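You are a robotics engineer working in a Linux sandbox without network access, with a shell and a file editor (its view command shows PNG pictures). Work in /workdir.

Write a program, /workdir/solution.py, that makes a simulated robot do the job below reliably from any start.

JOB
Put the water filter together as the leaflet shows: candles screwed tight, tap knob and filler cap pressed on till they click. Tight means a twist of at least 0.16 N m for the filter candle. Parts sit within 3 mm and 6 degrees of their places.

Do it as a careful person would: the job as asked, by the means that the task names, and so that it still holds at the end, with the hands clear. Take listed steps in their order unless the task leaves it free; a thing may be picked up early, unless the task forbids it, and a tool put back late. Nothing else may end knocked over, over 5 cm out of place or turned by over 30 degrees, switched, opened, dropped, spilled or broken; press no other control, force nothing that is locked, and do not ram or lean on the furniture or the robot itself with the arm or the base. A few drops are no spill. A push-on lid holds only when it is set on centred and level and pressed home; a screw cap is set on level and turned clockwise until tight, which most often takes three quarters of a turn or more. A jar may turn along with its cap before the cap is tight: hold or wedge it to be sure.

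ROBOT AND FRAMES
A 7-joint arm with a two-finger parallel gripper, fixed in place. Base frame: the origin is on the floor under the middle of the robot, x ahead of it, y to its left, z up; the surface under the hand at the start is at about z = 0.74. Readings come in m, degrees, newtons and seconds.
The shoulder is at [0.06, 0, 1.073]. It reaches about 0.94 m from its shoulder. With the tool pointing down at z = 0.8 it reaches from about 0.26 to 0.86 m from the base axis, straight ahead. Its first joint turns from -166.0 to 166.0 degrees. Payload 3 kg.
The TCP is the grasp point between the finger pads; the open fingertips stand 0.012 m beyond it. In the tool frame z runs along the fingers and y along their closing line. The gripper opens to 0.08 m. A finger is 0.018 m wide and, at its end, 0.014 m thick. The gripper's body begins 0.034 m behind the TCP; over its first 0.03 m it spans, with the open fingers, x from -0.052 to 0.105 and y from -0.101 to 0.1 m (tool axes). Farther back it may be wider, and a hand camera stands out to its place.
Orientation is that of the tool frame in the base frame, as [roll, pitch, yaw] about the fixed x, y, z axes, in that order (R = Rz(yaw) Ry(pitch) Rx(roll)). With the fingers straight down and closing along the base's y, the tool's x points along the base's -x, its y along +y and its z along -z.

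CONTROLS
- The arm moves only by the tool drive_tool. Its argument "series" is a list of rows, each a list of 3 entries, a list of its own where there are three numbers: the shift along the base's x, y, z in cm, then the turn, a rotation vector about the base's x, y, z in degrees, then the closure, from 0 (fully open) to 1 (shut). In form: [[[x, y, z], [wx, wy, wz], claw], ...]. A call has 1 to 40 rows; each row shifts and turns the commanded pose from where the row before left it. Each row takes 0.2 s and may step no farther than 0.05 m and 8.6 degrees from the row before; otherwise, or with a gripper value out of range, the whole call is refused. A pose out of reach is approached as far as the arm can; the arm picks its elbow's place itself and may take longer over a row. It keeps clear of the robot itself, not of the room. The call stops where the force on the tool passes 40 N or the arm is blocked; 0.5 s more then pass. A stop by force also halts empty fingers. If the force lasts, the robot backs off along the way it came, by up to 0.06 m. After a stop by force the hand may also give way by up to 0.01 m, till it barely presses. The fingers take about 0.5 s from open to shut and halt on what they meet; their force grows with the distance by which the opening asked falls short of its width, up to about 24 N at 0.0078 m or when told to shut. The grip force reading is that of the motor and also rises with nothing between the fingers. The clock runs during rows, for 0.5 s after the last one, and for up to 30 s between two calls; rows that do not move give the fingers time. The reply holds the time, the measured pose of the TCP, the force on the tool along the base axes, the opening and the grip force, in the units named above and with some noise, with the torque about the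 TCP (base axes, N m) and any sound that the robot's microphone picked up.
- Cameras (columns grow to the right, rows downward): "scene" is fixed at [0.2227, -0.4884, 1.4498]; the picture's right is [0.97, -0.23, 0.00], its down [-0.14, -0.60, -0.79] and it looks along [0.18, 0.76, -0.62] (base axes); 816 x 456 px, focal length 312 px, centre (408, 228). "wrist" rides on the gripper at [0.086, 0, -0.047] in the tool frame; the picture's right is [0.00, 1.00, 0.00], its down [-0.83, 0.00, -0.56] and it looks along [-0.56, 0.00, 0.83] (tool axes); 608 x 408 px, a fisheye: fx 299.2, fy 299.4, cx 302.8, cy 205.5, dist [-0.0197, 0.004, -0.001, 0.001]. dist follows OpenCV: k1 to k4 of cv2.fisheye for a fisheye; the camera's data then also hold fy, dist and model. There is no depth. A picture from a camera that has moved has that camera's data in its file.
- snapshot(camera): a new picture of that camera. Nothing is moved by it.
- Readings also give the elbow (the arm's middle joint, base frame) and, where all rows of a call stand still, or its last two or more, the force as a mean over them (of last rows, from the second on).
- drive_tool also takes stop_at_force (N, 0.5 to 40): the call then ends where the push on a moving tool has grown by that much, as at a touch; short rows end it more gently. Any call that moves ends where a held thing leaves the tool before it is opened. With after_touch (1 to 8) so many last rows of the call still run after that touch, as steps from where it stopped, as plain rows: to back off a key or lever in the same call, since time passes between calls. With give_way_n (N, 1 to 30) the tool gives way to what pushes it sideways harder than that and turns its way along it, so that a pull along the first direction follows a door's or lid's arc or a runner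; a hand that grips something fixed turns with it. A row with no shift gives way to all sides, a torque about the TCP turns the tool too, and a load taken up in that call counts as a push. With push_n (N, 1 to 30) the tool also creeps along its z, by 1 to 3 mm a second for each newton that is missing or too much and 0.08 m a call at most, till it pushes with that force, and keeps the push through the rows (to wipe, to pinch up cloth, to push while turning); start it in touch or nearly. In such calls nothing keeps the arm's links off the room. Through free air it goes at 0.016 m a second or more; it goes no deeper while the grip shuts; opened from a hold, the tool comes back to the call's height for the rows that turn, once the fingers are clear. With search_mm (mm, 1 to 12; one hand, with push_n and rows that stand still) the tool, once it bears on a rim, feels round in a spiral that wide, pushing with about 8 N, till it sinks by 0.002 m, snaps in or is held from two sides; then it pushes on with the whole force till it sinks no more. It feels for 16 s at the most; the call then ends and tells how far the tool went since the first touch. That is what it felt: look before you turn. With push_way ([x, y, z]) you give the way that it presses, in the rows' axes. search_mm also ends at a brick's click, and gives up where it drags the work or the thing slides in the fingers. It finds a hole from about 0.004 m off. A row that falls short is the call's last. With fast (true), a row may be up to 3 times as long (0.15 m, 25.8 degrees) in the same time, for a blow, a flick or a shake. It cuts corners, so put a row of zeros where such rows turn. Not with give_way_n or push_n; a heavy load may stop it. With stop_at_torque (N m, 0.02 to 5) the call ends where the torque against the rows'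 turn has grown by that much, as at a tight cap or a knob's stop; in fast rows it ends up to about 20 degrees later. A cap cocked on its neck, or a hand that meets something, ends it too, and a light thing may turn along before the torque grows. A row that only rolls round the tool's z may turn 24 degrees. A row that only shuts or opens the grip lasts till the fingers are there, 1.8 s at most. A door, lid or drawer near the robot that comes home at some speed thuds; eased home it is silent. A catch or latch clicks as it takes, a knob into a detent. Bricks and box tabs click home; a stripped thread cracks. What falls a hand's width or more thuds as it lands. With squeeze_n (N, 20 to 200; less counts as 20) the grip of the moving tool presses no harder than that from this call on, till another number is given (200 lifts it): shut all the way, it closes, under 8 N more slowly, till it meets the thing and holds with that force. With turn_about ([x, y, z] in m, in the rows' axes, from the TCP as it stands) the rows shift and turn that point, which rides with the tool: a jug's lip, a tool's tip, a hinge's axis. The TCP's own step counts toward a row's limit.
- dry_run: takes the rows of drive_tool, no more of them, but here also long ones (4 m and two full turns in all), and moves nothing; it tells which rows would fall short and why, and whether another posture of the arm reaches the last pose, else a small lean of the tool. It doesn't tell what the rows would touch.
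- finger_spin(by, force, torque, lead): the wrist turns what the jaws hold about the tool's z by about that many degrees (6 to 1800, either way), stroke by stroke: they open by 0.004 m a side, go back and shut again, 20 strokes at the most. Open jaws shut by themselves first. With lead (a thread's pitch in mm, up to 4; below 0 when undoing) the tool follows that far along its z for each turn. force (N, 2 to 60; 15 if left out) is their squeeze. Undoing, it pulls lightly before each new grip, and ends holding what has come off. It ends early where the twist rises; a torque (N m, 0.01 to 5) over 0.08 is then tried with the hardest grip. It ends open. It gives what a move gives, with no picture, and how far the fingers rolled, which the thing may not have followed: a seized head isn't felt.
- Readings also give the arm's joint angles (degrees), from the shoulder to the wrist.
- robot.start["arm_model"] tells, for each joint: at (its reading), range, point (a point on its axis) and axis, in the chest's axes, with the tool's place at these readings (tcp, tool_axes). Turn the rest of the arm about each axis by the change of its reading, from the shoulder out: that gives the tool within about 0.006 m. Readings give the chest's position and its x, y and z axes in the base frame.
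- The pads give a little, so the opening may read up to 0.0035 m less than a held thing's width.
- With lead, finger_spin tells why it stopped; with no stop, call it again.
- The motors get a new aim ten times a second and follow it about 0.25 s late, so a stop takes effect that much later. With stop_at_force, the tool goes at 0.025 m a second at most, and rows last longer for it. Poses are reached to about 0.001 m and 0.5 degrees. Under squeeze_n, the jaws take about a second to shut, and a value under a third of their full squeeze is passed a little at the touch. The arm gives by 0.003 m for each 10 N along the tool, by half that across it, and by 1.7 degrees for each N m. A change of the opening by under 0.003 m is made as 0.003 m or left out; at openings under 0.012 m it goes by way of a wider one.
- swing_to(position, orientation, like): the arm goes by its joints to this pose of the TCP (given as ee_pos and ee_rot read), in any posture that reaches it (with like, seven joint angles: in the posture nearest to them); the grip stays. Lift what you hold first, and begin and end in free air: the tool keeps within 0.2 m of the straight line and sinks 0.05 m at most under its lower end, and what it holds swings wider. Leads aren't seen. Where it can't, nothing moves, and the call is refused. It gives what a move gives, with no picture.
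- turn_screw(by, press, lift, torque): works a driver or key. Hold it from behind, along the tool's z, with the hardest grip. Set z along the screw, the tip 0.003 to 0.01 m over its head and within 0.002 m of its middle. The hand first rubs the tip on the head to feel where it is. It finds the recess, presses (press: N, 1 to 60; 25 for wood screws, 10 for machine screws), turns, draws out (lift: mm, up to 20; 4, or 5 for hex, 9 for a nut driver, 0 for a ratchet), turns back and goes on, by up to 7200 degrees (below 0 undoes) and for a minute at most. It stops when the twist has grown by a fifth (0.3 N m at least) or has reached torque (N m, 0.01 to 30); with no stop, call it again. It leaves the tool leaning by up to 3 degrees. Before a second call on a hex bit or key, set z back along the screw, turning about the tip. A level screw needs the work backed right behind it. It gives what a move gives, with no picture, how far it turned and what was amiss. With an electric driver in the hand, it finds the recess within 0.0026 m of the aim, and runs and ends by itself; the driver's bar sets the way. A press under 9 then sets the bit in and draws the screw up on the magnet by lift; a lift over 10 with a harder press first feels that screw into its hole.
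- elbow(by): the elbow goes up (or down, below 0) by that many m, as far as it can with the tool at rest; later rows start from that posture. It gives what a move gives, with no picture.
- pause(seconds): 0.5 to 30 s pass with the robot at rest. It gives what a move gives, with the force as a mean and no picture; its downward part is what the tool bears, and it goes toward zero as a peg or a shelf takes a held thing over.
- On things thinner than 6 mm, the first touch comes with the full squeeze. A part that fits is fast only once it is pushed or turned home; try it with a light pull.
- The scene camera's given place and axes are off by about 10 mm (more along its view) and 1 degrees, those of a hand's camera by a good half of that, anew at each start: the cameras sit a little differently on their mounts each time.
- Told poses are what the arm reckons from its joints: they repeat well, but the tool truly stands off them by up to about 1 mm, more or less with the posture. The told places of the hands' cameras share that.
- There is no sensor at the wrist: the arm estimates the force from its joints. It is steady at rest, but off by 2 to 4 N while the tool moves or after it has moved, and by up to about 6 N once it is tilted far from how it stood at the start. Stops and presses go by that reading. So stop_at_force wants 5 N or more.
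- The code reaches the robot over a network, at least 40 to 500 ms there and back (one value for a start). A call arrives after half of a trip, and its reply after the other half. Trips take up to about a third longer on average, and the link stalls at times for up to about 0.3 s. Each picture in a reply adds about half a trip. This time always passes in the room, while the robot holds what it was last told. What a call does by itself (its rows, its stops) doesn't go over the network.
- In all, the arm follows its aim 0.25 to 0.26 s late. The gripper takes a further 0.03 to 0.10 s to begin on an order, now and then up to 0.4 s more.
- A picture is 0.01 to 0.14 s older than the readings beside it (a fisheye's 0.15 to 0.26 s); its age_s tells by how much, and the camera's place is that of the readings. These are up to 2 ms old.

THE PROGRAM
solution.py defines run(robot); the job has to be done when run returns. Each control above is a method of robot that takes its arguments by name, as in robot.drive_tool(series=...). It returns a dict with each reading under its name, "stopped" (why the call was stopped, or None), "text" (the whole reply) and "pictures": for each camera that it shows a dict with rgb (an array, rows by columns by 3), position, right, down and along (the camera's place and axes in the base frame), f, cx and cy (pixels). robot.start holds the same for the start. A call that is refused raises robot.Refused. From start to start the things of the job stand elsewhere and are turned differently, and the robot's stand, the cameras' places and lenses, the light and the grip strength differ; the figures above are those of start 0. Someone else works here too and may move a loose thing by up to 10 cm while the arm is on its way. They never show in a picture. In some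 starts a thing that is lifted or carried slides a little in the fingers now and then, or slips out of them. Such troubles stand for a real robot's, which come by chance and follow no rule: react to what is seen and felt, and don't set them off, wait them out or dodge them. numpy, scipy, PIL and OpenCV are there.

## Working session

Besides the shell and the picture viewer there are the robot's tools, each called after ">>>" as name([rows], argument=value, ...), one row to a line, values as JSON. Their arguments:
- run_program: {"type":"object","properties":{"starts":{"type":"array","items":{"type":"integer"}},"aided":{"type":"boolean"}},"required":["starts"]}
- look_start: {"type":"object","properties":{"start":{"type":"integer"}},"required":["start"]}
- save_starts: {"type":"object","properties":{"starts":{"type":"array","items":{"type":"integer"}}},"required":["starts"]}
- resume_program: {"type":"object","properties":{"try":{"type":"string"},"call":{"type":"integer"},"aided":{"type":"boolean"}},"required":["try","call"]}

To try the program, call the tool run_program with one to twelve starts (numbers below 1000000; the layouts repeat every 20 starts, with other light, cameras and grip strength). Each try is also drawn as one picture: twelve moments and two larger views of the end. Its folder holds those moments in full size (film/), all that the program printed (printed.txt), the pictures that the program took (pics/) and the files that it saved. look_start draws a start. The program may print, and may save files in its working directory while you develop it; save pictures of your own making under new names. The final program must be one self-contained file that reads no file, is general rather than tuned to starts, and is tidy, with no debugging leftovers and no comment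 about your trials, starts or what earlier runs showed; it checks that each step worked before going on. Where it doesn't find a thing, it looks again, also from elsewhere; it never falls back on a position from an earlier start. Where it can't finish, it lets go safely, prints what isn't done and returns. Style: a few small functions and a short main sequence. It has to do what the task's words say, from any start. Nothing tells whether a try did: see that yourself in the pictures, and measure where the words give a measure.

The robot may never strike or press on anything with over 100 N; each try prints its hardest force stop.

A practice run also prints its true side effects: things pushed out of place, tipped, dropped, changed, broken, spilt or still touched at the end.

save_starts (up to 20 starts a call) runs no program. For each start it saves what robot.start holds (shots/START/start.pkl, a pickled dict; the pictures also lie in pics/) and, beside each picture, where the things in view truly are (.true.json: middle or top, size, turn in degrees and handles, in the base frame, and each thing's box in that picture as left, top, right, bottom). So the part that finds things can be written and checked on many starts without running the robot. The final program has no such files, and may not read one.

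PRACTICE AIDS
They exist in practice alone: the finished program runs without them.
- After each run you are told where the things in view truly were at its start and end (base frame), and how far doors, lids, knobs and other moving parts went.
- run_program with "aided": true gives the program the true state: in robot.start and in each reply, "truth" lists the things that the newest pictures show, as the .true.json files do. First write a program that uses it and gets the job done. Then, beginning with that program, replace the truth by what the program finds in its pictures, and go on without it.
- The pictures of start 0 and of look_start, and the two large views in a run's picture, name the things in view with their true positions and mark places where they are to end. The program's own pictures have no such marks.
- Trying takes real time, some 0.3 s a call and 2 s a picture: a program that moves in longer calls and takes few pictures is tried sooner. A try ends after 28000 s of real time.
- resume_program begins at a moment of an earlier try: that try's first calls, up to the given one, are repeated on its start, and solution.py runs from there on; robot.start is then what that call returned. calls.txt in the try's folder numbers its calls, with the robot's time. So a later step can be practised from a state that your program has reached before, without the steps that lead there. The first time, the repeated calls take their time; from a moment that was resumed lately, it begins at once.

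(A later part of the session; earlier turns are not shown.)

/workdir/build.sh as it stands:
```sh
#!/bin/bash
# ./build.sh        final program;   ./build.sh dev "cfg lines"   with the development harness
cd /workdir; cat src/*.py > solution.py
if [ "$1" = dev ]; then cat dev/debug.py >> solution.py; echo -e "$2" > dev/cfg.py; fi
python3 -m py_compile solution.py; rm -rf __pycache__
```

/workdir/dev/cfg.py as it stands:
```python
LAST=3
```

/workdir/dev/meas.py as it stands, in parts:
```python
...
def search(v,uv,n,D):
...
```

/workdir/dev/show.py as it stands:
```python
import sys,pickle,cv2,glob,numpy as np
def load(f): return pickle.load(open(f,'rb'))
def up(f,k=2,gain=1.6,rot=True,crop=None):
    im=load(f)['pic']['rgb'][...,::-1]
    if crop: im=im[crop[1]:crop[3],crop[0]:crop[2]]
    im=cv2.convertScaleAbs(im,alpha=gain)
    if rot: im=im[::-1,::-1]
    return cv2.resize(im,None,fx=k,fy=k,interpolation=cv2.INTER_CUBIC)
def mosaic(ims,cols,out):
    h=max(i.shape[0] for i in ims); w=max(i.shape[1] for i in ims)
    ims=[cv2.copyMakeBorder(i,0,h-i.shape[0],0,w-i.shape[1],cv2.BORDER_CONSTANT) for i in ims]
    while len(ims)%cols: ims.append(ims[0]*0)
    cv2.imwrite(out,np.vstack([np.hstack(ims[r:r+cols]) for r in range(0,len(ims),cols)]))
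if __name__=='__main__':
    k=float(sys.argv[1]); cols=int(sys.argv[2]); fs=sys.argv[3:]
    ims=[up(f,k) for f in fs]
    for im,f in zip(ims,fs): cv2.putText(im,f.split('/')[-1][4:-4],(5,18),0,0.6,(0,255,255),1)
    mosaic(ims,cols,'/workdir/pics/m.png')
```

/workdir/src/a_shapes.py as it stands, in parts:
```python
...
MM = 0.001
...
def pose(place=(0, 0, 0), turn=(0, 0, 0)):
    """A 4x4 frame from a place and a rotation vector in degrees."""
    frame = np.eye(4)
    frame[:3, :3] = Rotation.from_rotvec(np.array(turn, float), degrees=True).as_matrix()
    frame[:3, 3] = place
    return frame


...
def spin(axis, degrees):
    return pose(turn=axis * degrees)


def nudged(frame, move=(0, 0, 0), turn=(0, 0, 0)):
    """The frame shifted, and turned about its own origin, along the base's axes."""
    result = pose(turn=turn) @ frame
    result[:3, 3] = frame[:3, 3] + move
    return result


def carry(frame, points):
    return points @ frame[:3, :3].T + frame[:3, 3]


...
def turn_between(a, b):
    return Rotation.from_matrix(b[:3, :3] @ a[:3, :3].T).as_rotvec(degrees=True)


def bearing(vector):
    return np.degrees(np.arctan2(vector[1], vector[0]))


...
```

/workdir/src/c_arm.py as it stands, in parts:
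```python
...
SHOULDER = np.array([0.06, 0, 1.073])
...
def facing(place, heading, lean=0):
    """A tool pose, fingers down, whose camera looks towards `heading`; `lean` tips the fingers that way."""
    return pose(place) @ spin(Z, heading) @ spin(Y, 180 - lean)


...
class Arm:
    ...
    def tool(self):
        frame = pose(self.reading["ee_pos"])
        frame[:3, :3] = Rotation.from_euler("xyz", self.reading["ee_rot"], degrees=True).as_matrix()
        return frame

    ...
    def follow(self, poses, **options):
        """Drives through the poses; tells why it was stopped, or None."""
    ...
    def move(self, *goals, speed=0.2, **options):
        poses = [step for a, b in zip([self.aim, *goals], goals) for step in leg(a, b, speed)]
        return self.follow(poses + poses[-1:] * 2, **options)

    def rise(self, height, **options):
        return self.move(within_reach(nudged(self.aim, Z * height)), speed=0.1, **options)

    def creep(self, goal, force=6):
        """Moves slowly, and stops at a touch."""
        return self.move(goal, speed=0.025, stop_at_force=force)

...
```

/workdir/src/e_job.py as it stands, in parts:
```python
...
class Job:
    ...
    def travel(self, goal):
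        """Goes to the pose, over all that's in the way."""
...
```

View /workdir/runs/008_start0/film.png

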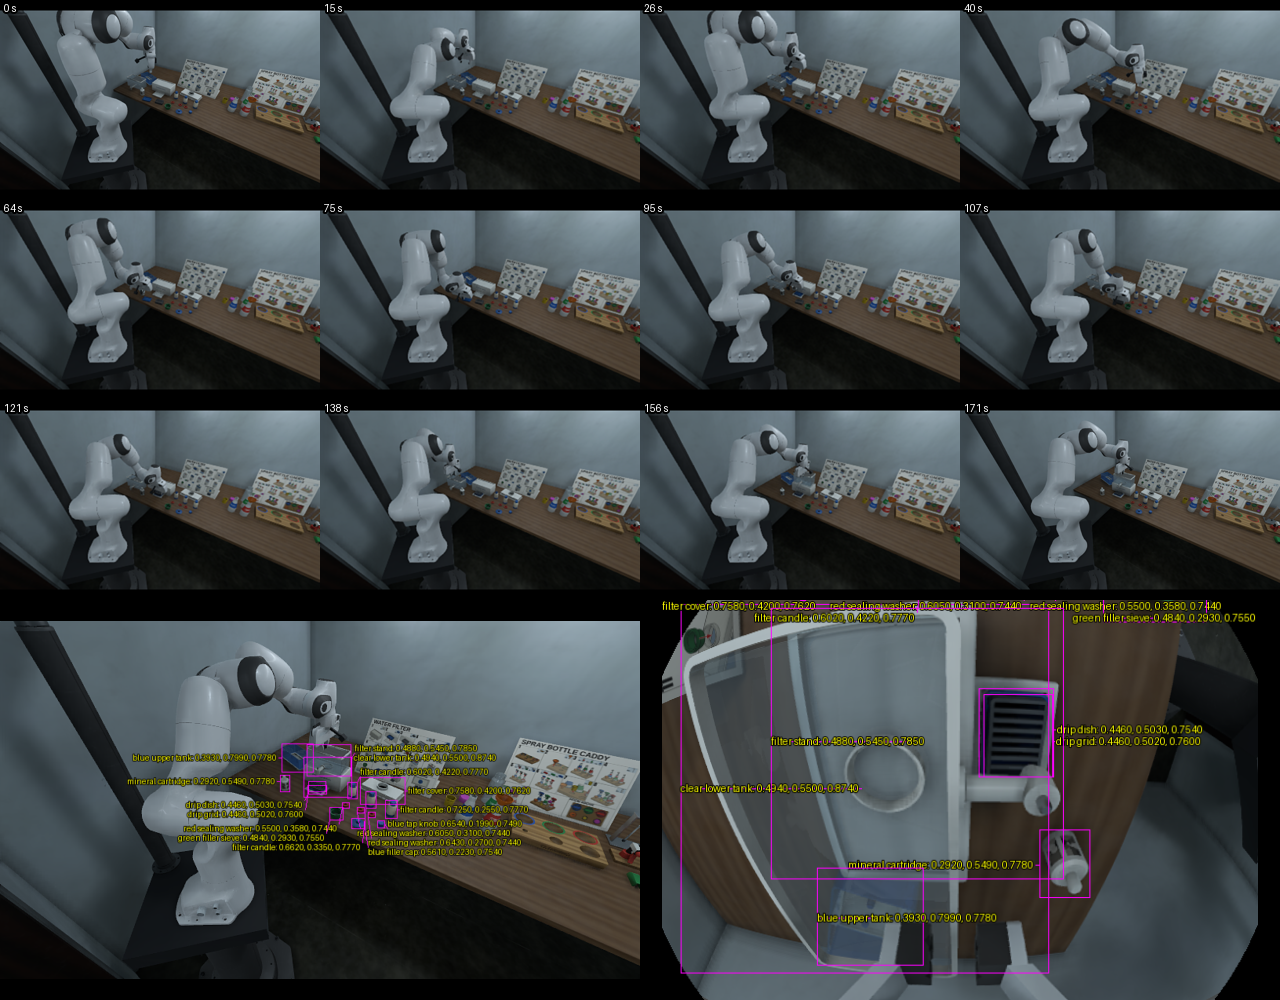

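```bash
cd /workdir; cat > dev/x1.py <<'E'
rng=np.random.default_rng(1)
S=job.built[0].frame; yaw=bearing(S[:3,0])
def miss(g): return np.r_[(arm.tool[:3,3]-g[:3,3])/MM, turn_between(g,arm.tool)].round(2)
def dither(g,amps,hold=1,rot=0.0):
    poses=[]
    for k,a in enumerate(amps):
        s=(-1)**k
        poses+=[nudged(g,s*a*MM*np.array([1,0.3,0.6]) if k%4<2 else s*a*MM*np.array([-0.3,1,0.6]),s*a*rot*np.array([1,1,1]))]*hold
    arm.follow(poses+[g]*2)
for i in range(5):
    g=facing(carry(S,np.array([rng.uniform(-60,60),rng.uniform(-20,20),260])*MM),yaw+rng.choice([90,180,0]))
    arm.move(nudged(g,Z*0.02)); arm.creep(g); a=miss(g)
    dither(g,np.linspace(3,0.2,20)); b=miss(g)
    dither(g,np.linspace(2,0.2,16),2,0.15); c=miss(g)
    aim=g; out=[]
    for r in range(4):
        arm.move(nudged(aim,Z*0.012),speed=0.06); arm.creep(aim); m=miss(g); out.append(m[:3]); aim=nudged(aim,-m[:3]*MM,-m[3:])
    print('plain',a,'dither',b,c,'\n   repeat',*out)
E
./build.sh dev "RESUME=('008_start0',3)\nTEST='/workdir/dev/x1.py'"
```

```text
(no output)
```

>>> resume_program(try="008_start0", call=79, aided=true)

```text
start 0: the program ran to its end; ended at 354 s after 60 calls; force stops 0; side effects: none; picture: runs/009_start0/film.png
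truly, at the start (base frame, m): drip dish middle [0.324, 0.45, 0.747], turned -34.0 degrees; drip grid middle [0.429, 0.383, 0.749], turned -34.0 degrees; clear lower tank middle [0.231, 0.699, 0.79], turned -44.0 degrees; mineral cartridge middle [0.292, 0.549, 0.778], turned -42.0 degrees; blue upper tank middle [0.393, 0.799, 0.778], turned -66.0 degrees; red sealing washer middle [0.55, 0.358, 0.744], turned -12.0 degrees; red sealing washer middle [0.605, 0.31, 0.744], turned -53.0 degrees; red sealing washer middle [0.643, 0.27, 0.744], turned -40.0 degrees; filter cover middle [0.758, 0.42, 0.762], turned -54.0 degrees; green filler sieve middle [0.484, 0.293, 0.755], turned -56.0 degrees; blue tap knob middle [0.654, 0.199, 0.749], turned -48.0 degrees; filter candle middle [0.602, 0.422, 0.777], turned -52.0 degrees; filter candle middle [0.662, 0.335, 0.777], turned -54.0 degrees; filter candle middle [0.725, 0.255, 0.777], turned -61.0 degrees; blue filler cap middle [0.561, 0.223, 0.754], turned -45.0 degrees; filter stand middle [0.488, 0.545, 0.785], turned -45.0 degrees
truly, at the end (base frame, m): drip dish middle [0.446, 0.503, 0.754], turned -45.0 degrees; drip grid middle [0.446, 0.502, 0.76], turned -45.0 degrees; clear lower tank middle [0.494, 0.55, 0.874], turned -45.0 degrees; mineral cartridge middle [0.292, 0.549, 0.778], turned -42.0 degrees; blue upper tank middle [0.393, 0.799, 0.778], turned -66.0 degrees; red sealing washer middle [0.55, 0.358, 0.744], turned -12.0 degrees; red sealing washer middle [0.605, 0.31, 0.744], turned -53.0 degrees; red sealing washer middle [0.643, 0.27, 0.744], turned -40.0 degrees; filter cover middle [0.758, 0.42, 0.762], turned -54.0 degrees; green filler sieve middle [0.484, 0.293, 0.755], turned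 -56.0 degrees; blue tap knob middle [0.654, 0.199, 0.749], turned -48.0 degrees; filter candle middle [0.602, 0.422, 0.777], turned -52.0 degrees; filter candle middle [0.662, 0.335, 0.777], turned -54.0 degrees; filter candle middle [0.725, 0.255, 0.777], turned -61.0 degrees; blue filler cap middle [0.561, 0.223, 0.754], turned -45.0 degrees; filter stand middle [0.488, 0.545, 0.785], turned -45.0 degrees
plain [-0.48 -0.3  -0.38  0.14  0.    0.07] dither [-1.28 -0.1  -0.38  0.14  0.    0.07] [-1.08  0.   -0.58 -0.14  0.14  0.07] 
   repeat [-0.98  0.2  -0.38] [ 0.12  0.   -0.18] [ 0.52 -0.3   0.22] [ 0.02 -0.1   0.12]
plain [-0.61  0.02 -0.48 -0.07  0.07  0.07] dither [-0.81 -0.28 -0.28 -0.07  0.07  0.07] [-1.21 -0.18 -0.48 -0.14  0.14 -0.13] 
   repeat [-0.91 -0.18 -0.18] [-0.01  0.42  0.02] [-0.11 -0.28  0.22] [-0.21 -0.08 -0.08]
plain [-1.2   0.07 -0.88 -0.14  0.14 -0.13] dither [-1.1   0.37 -0.48 -0.14  0.14 -0.13] [-1.1   0.27 -0.78  0.07  0.35  0.07] 
   repeat [-1.5   0.37 -0.58] [ 0.2  -0.13  0.52] [ 0.5  -0.03 -0.28] [-0.8  -0.03  0.12]
plain [-1.39 -0.38 -0.08 -0.21 -0.21 -0.03] dither [-1.49  0.12 -0.18 -0.21 -0.21 -0.03] [-1.89 -0.48 -0.78 -0.07 -0.07  0.17] 
   repeat [-1.59 -0.38 -0.28] [0.11 0.12 0.12] [-0.59  0.72 -0.38] [ 0.21 -0.18  0.02]
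plain [-2.74 -0.23 -1.48  0.07 -0.07  0.17] dither [-3.04  0.37 -1.68  0.07 -0.07  0.17] [-3.44  0.17 -1.78  0.21  0.21  0.07] 
   repeat [-2.84 -0.03 -1.58] [ 0.06 -0.23  0.42] [-0.14  0.07 -0.28] [-0.44  0.47  0.02]
```

```bash
cd /workdir/runs/009_start0; cut -c1-200 log.txt | sed 's/mean force.*//' | awk 'NR%12==2 || NR%12==4'; grep -h "stopped in" ../008_start0/log.txt | head -1 | sed 's/.*stopped in/stopped in/'
```

```text
#81 drive_tool {'stop_at_force': 6} rows 9 t178 p [0.5278, 0.5829, 0.9994] F [0.7, 0.9, -0.8] T [-0.08, 0.08, -0.03] o14.8 q [ 75  47 -38  68  28  74  -6] 
#83 drive_tool {} rows 34 t191 p [0.5272, 0.5832, 0.9992] F [-0.7, 0.1, -0.7] T [0.19, 0.02, -0.06] o14.8 q [ 74  47 -36  67  27  74  -6] 
#93 drive_tool {'stop_at_force': 6} rows 9 t213 p [0.5467, 0.5281, 0.9993] F [-0.4, -0.5, 0.2] T [0.13, 0.03, -0.16] o14.8 q [ 76  41 -40  79  27  70 -11] 
#95 drive_tool {} rows 34 t226 p [0.5461, 0.5279, 0.9993] F [0.6, -0.1, -0.2] T [0.15, 0.14, -0.19] o14.8 q [ 76  41 -40  79  27  70 -11] 
#105 drive_tool {'stop_at_force': 6} rows 9 t247 p [0.5161, 0.5873, 0.9989] F [0.6, 0.5, 0.0] T [-0.03, -0.09, 0.04] o14.8 q [ 76  46 -38  69  28  74  -5] 
#107 drive_tool {} rows 34 t260 p [0.5162, 0.5875, 0.999] F [-0.9, 0.5, -1.5] T [0.07, -0.14, -0.13] o14.8 q [ 76  46 -38  69  28  74  -6] 
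#117 drive_tool {'stop_at_force': 6} rows 9 t284 p [0.504, 0.5535, 0.9997] F [0.0, 0.3, -0.8] T [0.06, 0.1, -0.03] o14.8 q [ 70  35 -25  82  15  66 -92] 
#119 drive_tool {} rows 34 t297 p [0.5035, 0.5534, 0.999] F [-0.5, 0.7, -1.1] T [-0.04, 0.03, 0.03] o14.8 q [ 70  35 -25  82  15  66 -92] 
#129 drive_tool {'stop_at_force': 6} rows 9 t324 p [0.5344, 0.5508, 0.9983] F [0.7, 0.2, -1.1] T [0.05, 0.03, -0.14] o14.8 q [ 84  48 -52  75  38  74  76] 
#131 drive_tool {} rows 34 t337 p [0.5337, 0.5512, 0.998] F [1.5, 0.1, -1.1] T [0.11, 0.2, 0.0] o14.8 q [ 84  48 -52  75  38  74  76] 
stopped in row 4: the force on the tool changed by as much as was asked; the commanded pose now lies on the row's line, as far along as the tool got
```

```bash
cd /workdir/dev; cat > fk.py <<'E'
from lib import *
import re
AM=pickle.load(open('/workdir/shots/0/start.pkl','rb'))['arm_model']
def fk(q):
    T=np.eye(4); out=[]
    for j,a in zip(AM['joints'],q):
        out.append((carry(T,np.array(j['point']))+[0,0,1.073],T[:3,:3]@j['axis']))
        T=T@pose(j['point'])@spin(np.array(j['axis']),a-j['at'])@pose(-np.array(j['point']))
    return out,carry(T,np.array(AM['tcp']))+[0,0,1.073]
if __name__=='__main__':
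    print(AM)
    for f in sys.argv[1:]:
      for l in open(f):
        m=re.search(r'q \[([^\]]*)\]',l)
        if m and ('rows 2 ' not in l) and 'rows 1 ' not in l and 'rows 3 ' not in l:
            q=list(map(float,m.group(1).split())); J,t=fk(q); a=J[5][1]
            print(l[:4],q[2],'r %.2f z %.2f'%(norm((t-SHOULDER)[:2]),t[2]),'az %.0f'%bearing(t-SHOULDER),'axis6 %.0f'%((bearing(a)-bearing(t-SHOULDER)+180)%360-180),end=' | ')
E
python3 fk.py ../runs/008_start0/log.txt
```

```text
{'at': [55.63, -3.34, 0.13, 124.43, -0.07, 58.98, 55.88], 'range': [[-164.0, 164.0], [-99.0, 99.0], [-164.0, 164.0], [6.0, 174.0], [-164.0, 164.0], [-33.0, 179.0], [-209.0, 119.0]], 'point': [[0.06, 0.0, 0.0], [0.06, 0.0, 0.0], [0.0496, -0.0152, 0.3155], [0.096, 0.0529, 0.3203], [0.305, 0.36, 0.1926], [0.305, 0.36, 0.1926], [0.3545, 0.4326, 0.0855]], 'axis': [[0.0, 0.0, 1.0], [-0.8254, 0.5646, 0.0], [-0.0328, -0.048, 0.9983], [-0.8267, 0.5627, -0.0001], [0.4819, 0.7079, -0.5164], [-0.827, 0.5622, -0.0011], [0.0002, -0.0016, -1.0]], 'slides': [False, False, False, False, False, False, False], 'tcp': [0.3545, 0.4324, -0.0145], 'tool_axes': [[-1.0, 0.0015, -0.0002], [0.0015, 1.0, -0.0016], [0.0002, -0.0016, -1.0]]}Traceback (most recent call last):
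  File "/workdir/dev/fk.py", line 16, in <module>
    q=list(map(float,m.group(1).split())); J,t=fk(q); a=J[5][1]
                                               ~~^^^
  File "/workdir/dev/fk.py", line 6, in fk
    for j,a in zip(AM['joints'],q):
                   ~~^^^^^^^^^^
KeyError: 'joints'
```

```bash
cd /workdir/runs/008_start0; ls film; python3 -c "
import cv2,glob
fs=sorted(glob.glob('film/*.png')); ims=[cv2.imread(f) for f in fs]; print([i.shape for i in ims])
import numpy as np
c=[cv2.resize(ims[k][20:260,230:480],None,fx=2.4,fy=2.4,interpolation=cv2.INTER_CUBIC) for k in (1,2,3,4,9,11)]
im=np.vstack([np.hstack(c[:3]),np.hstack(c[3:])]); cv2.imwrite('/workdir/pics/m.png',(255*(im/255.)**0.7).astype('u1'))
"
```

```text
00_0s.png
01_15s.png
02_26s.png
03_40s.png
04_64s.png
05_75s.png
06_95s.png
07_107s.png
08_121s.png
09_138s.png
10_156s.png
11_171s.png
[(400, 640, 3), (400, 640, 3), (400, 640, 3), (400, 640, 3), (400, 640, 3), (400, 640, 3), (400, 640, 3), (400, 640, 3), (400, 640, 3), (400, 640, 3), (400, 640, 3), (400, 640, 3)]
```

View /workdir/pics/m.png

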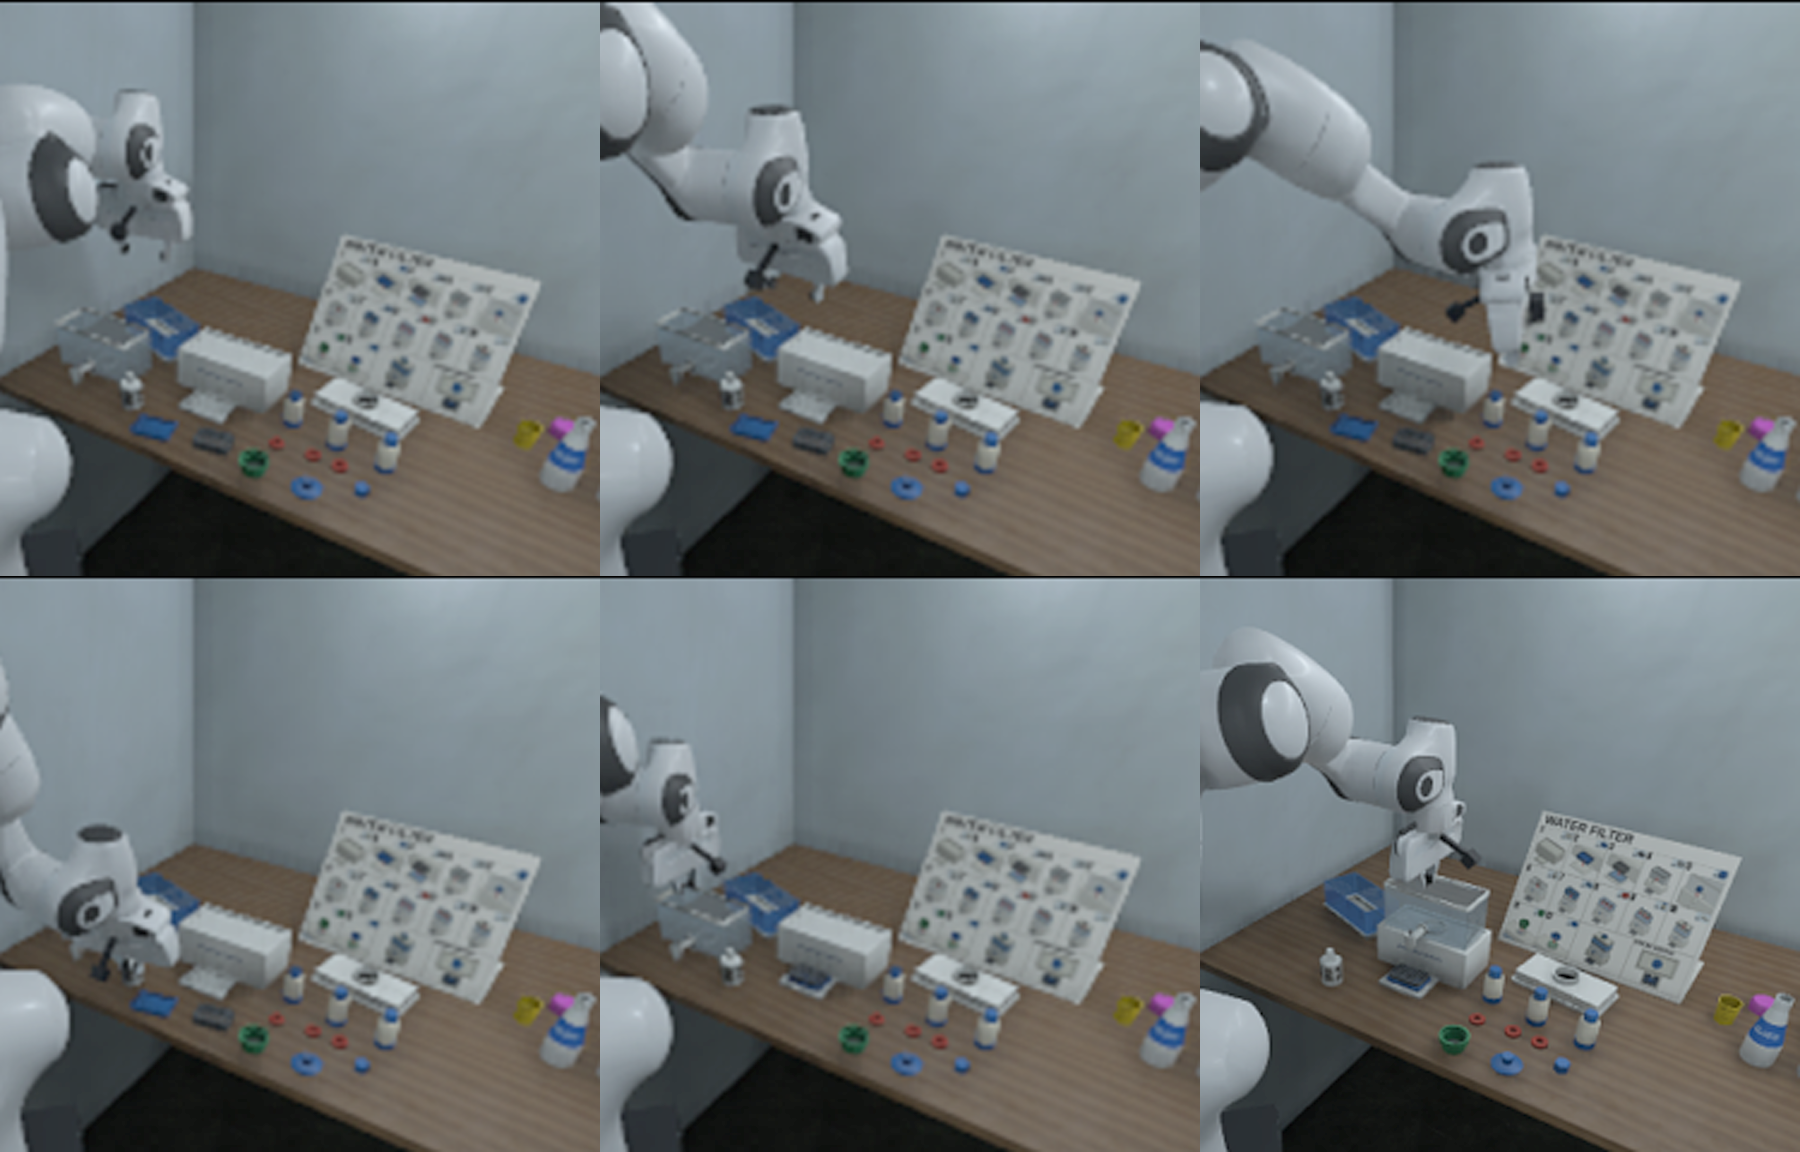

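```bash
cd /workdir/dev; sed -i "s/for j,a in zip(AM\['joints'\],q):/for j,a in zip([dict(at=AM['at'][i],point=AM['point'][i],axis=AM['axis'][i]) for i in range(7)],q):/; s/    print(AM)//" fk.py; python3 fk.py ../runs/008_start0/log.txt
cat > x2.py <<'E'
S=job.built[0].frame; yaw=bearing(S[:3,0])
def el(by):
    arm.reading=robot.elbow(by=by)
for u,v,h in (180,-100,90),(160,-20,170),(300,-100,20):
    g=facing(carry(S,np.array([u,v,200])*MM),yaw+h)
    job.travel(g); el(0.2); arm.creep(nudged(g,-Z*0.075)); arm.rise(0.075)
    print(((arm.tool-g)[:3,3]/MM).round(1))
g=facing(carry(S,np.array([180,-100,200])*MM),yaw+90); job.travel(g)
q=np.array(arm.reading['joint angles']); q[0]=10; q[2]=35; q[4]=-25
arm.reading=robot.swing_to(position=arm.reading['ee_pos'],orientation=arm.reading['ee_rot'],like=q.tolist()); arm.aim=arm.tool
arm.creep(nudged(g,-Z*0.075)); arm.rise(0.075); job.travel(nudged(g,Z*0.05+X*0.05))
E
cd ..; ./build.sh dev "RESUME=('008_start0',3)\nTEST='/workdir/dev/x2.py'"
```

```text
#1 d 2.0 r 0.42 z 1.10 az 56 axis6 95 | #3 d -10.0 r 0.42 z 1.10 az 55 axis6 95 | #5 d -23.0 r 0.42 z 1.10 az 56 axis6 94 | #7 d -17.0 r 0.76 z 1.00 az 68 axis6 85 | #9 d -29.0 r 0.71 z 0.99 az 62 axis6 72 | #11  -29.0 r 0.58 z 1.03 az 53 axis6 90 | #13  -28.0 r 0.63 z 1.00 az 40 axis6 83 | #15  -41.0 r 0.62 z 0.99 az 31 axis6 80 | #17  -59.0 r 0.62 z 0.97 az 32 axis6 78 | #20  -32.0 r 0.51 z 0.83 az 65 axis6 63 | #22  -15.0 r 0.52 z 0.77 az 64 axis6 51 | #28  -20.0 r 0.51 z 0.79 az 64 axis6 55 | #29  -29.0 r 0.63 z 0.79 az 56 axis6 60 | #31  -30.0 r 0.63 z 0.78 az 56 axis6 61 | #35  -28.0 r 0.63 z 0.77 az 57 axis6 60 | #37  -33.0 r 0.62 z 0.82 az 56 axis6 64 | #40  -36.0 r 0.51 z 0.84 az 45 axis6 61 | #42  -20.0 r 0.51 z 0.76 az 46 axis6 49 | #48  -26.0 r 0.51 z 0.79 az 46 axis6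 52 | #49  -31.0 r 0.61 z 0.80 az 52 axis6 63 | #51  -30.0 r 0.61 z 0.78 az 53 axis6 62 | #55  -29.0 r 0.62 z 0.77 az 52 axis6 61 | #57  -34.0 r 0.62 z 0.83 az 53 axis6 65 | #60  -19.0 r 0.71 z 0.90 az 77 axis6 82 | #62  -18.0 r 0.70 z 0.82 az 76 axis6 81 | #68  -18.0 r 0.70 z 0.85 az 76 axis6 81 | #69  -24.0 r 0.68 z 0.92 az 52 axis6 81 | #71  -25.0 r 0.68 z 0.92 az 52 axis6 79 | #75  -24.0 r 0.69 z 0.91 az 52 axis6 79 | #77  -25.0 r 0.68 z 0.96 az 51 axis6 81 | 
```

>>> resume_program(try="008_start0", call=79)

```text
start 0: the program ran to its end; ended at 229 s after 17 calls; force stops 0; side effects: none; picture: runs/010_start0/film.png
truly, at the start (base frame, m): drip dish middle [0.324, 0.45, 0.747], turned -34.0 degrees; drip grid middle [0.429, 0.383, 0.749], turned -34.0 degrees; clear lower tank middle [0.231, 0.699, 0.79], turned -44.0 degrees; mineral cartridge middle [0.292, 0.549, 0.778], turned -42.0 degrees; blue upper tank middle [0.393, 0.799, 0.778], turned -66.0 degrees; red sealing washer middle [0.55, 0.358, 0.744], turned -12.0 degrees; red sealing washer middle [0.605, 0.31, 0.744], turned -53.0 degrees; red sealing washer middle [0.643, 0.27, 0.744], turned -40.0 degrees; filter cover middle [0.758, 0.42, 0.762], turned -54.0 degrees; green filler sieve middle [0.484, 0.293, 0.755], turned -56.0 degrees; blue tap knob middle [0.654, 0.199, 0.749], turned -48.0 degrees; filter candle middle [0.602, 0.422, 0.777], turned -52.0 degrees; filter candle middle [0.662, 0.335, 0.777], turned -54.0 degrees; filter candle middle [0.725, 0.255, 0.777], turned -61.0 degrees; blue filler cap middle [0.561, 0.223, 0.754], turned -45.0 degrees; filter stand middle [0.488, 0.545, 0.785], turned -45.0 degrees
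truly, at the end (base frame, m): drip dish middle [0.446, 0.503, 0.754], turned -45.0 degrees; drip grid middle [0.446, 0.502, 0.76], turned -45.0 degrees; clear lower tank middle [0.494, 0.55, 0.874], turned -45.0 degrees; mineral cartridge middle [0.292, 0.549, 0.778], turned -42.0 degrees; blue upper tank middle [0.393, 0.799, 0.778], turned -66.0 degrees; red sealing washer middle [0.55, 0.358, 0.744], turned -12.0 degrees; red sealing washer middle [0.605, 0.31, 0.744], turned -53.0 degrees; red sealing washer middle [0.643, 0.27, 0.744], turned -40.0 degrees; filter cover middle [0.758, 0.42, 0.762], turned -54.0 degrees; green filler sieve middle [0.484, 0.293, 0.755], turned -56.0 degrees; blue tap knob middle [0.654, 0.199, 0.749], turned -48.0 degrees; filter candle middle [0.602, 0.422, 0.777], turned -52.0 degrees; filter candle middle [0.662, 0.335, 0.777], turned -54.0 degrees; filter candle middle [0.725, 0.255, 0.777], turned -61.0 degrees; blue filler cap middle [0.561, 0.223, 0.754], turned -45.0 degrees; filter stand middle [0.488, 0.545, 0.785], turned -45.0 degrees
[-0.3 -0.5 -0. ]
[-0.4 -0.7 -1. ]
[-0.8 -0.6 -0.5]
```

```bash
cd /workdir; cut -c1-330 runs/010_start0/log.txt | sed 's/mean force: [^]]*]//; s/ F \[.* o14.8//'; cd dev; python3 fk.py ../runs/010_start0/log.txt
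```

```text
#80 drive_tool {} rows 19 t176 p [0.5717, 0.3735, 0.9393] q [ 75  31 -43 106  26  54 -25] 
#81 elbow {'by': 0.2}  t178 p [0.5709, 0.3732, 0.94] q [ 54  24 -20 107  10  50 -16] out of reach, approached as far as the arm can: row 1
#82 drive_tool {'stop_at_force': 6} rows 19 t182 p [0.571, 0.3736, 0.8642] q [ 52  31 -17 108  13  42 -17] 
#83 drive_tool {} rows 8 t185 p [0.5709, 0.373, 0.9398] q [ 53  24 -18 107  10  50 -15] 
#84 drive_tool {} rows 17 t189 p [0.6132, 0.4439, 0.9392] q [ 42  36  -4  86   2  58 -88] 
#85 elbow {'by': 0.2}  t190 p [0.6133, 0.4439, 0.9392] q [ 42  36  -4  86   2  58 -88] out of reach, approached as far as the arm can: row 1
#86 drive_tool {'stop_at_force': 6} rows 19 t195 p [0.6133, 0.4437, 0.8645] q [ 41  42  -3  87   2  51 -87] 
#87 drive_tool {} rows 8 t198 p [0.6132, 0.4435, 0.9388] q [ 41  36  -2  86   1  58 -87] 
#88 drive_tool {} rows 26 t204 p [0.6556, 0.2887, 0.9394] q [ 54  32 -32  99  20  55  38] 
#89 elbow {'by': 0.2}  t205 p [0.6551, 0.2882, 0.9395] q [ 46  30 -23 100  14  54  42] out of reach, approached as far as the arm can: row 1
#90 drive_tool {'stop_at_force': 6} rows 19 t210 p [0.655, 0.2885, 0.8643] q [ 44  36 -20 101  17  46  40] 
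#91 drive_tool {} rows 8 t212 p [0.6553, 0.2881, 0.9393] q [ 45  29 -22 100  13  54  42] 
#92 drive_tool {} rows 16 t216 p [0.57, 0.3732, 0.9393] q [ 43  23  -8 108   4  50 -11] 
#93 swing_to {'position': [0.57, 0.3732, 0.9393], 'orientation': [-179.9, -0.2, -135.0], 'like': [10.0, 23.0, 35.0, 107.5, -25.0, 49.8, -11.3]}  t218 p [0.5702, 0.3731, 0.9391] q [ 12  25  26 107 -14  51   0] 
#94 drive_tool {'stop_at_force': 6} rows 19 t223 p [0.5714, 0.3731, 0.8661] q [ 14  32  23 108 -18  43   2] 
#95 drive_tool {} rows 8 t226 p [0.5715, 0.3728, 0.9402] q [ 12  25  26 107 -14  51   0] 
#96 drive_tool {} rows 11 t229 p [0.6215, 0.373, 0.9906] q [ 12  28  25  94 -13  61  -4] 
#80  -43.0 r 0.63 z 0.93 az 37 axis6 74 | #81  -20.0 r 0.64 z 0.94 az 36 axis6 84 | #82  -17.0 r 0.64 z 0.87 az 36 axis6 82 | #83  -18.0 r 0.64 z 0.94 az 37 axis6 83 | #84  -4.0 r 0.71 z 0.94 az 39 axis6 89 | #85  -4.0 r 0.71 z 0.94 az 39 axis6 89 | #86  -3.0 r 0.71 z 0.87 az 38 axis6 89 | #87  -2.0 r 0.71 z 0.94 az 39 axis6 90 | #88  -32.0 r 0.66 z 0.94 az 26 axis6 78 | #89  -23.0 r 0.66 z 0.93 az 26 axis6 81 | #90  -20.0 r 0.66 z 0.87 az 26 axis6 79 | #91  -22.0 r 0.66 z 0.94 az 26 axis6 82 | #92  -8.0 r 0.63 z 0.94 az 36 axis6 87 | #93  26.0 r 0.63 z 0.94 az 36 axis6 99 | #94  23.0 r 0.64 z 0.87 az 35 axis6 102 | #95  26.0 r 0.63 z 0.94 az 36 axis6 99 | #96  25.0 r 0.67 z 0.99 az 33 axis6 98 | 
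```

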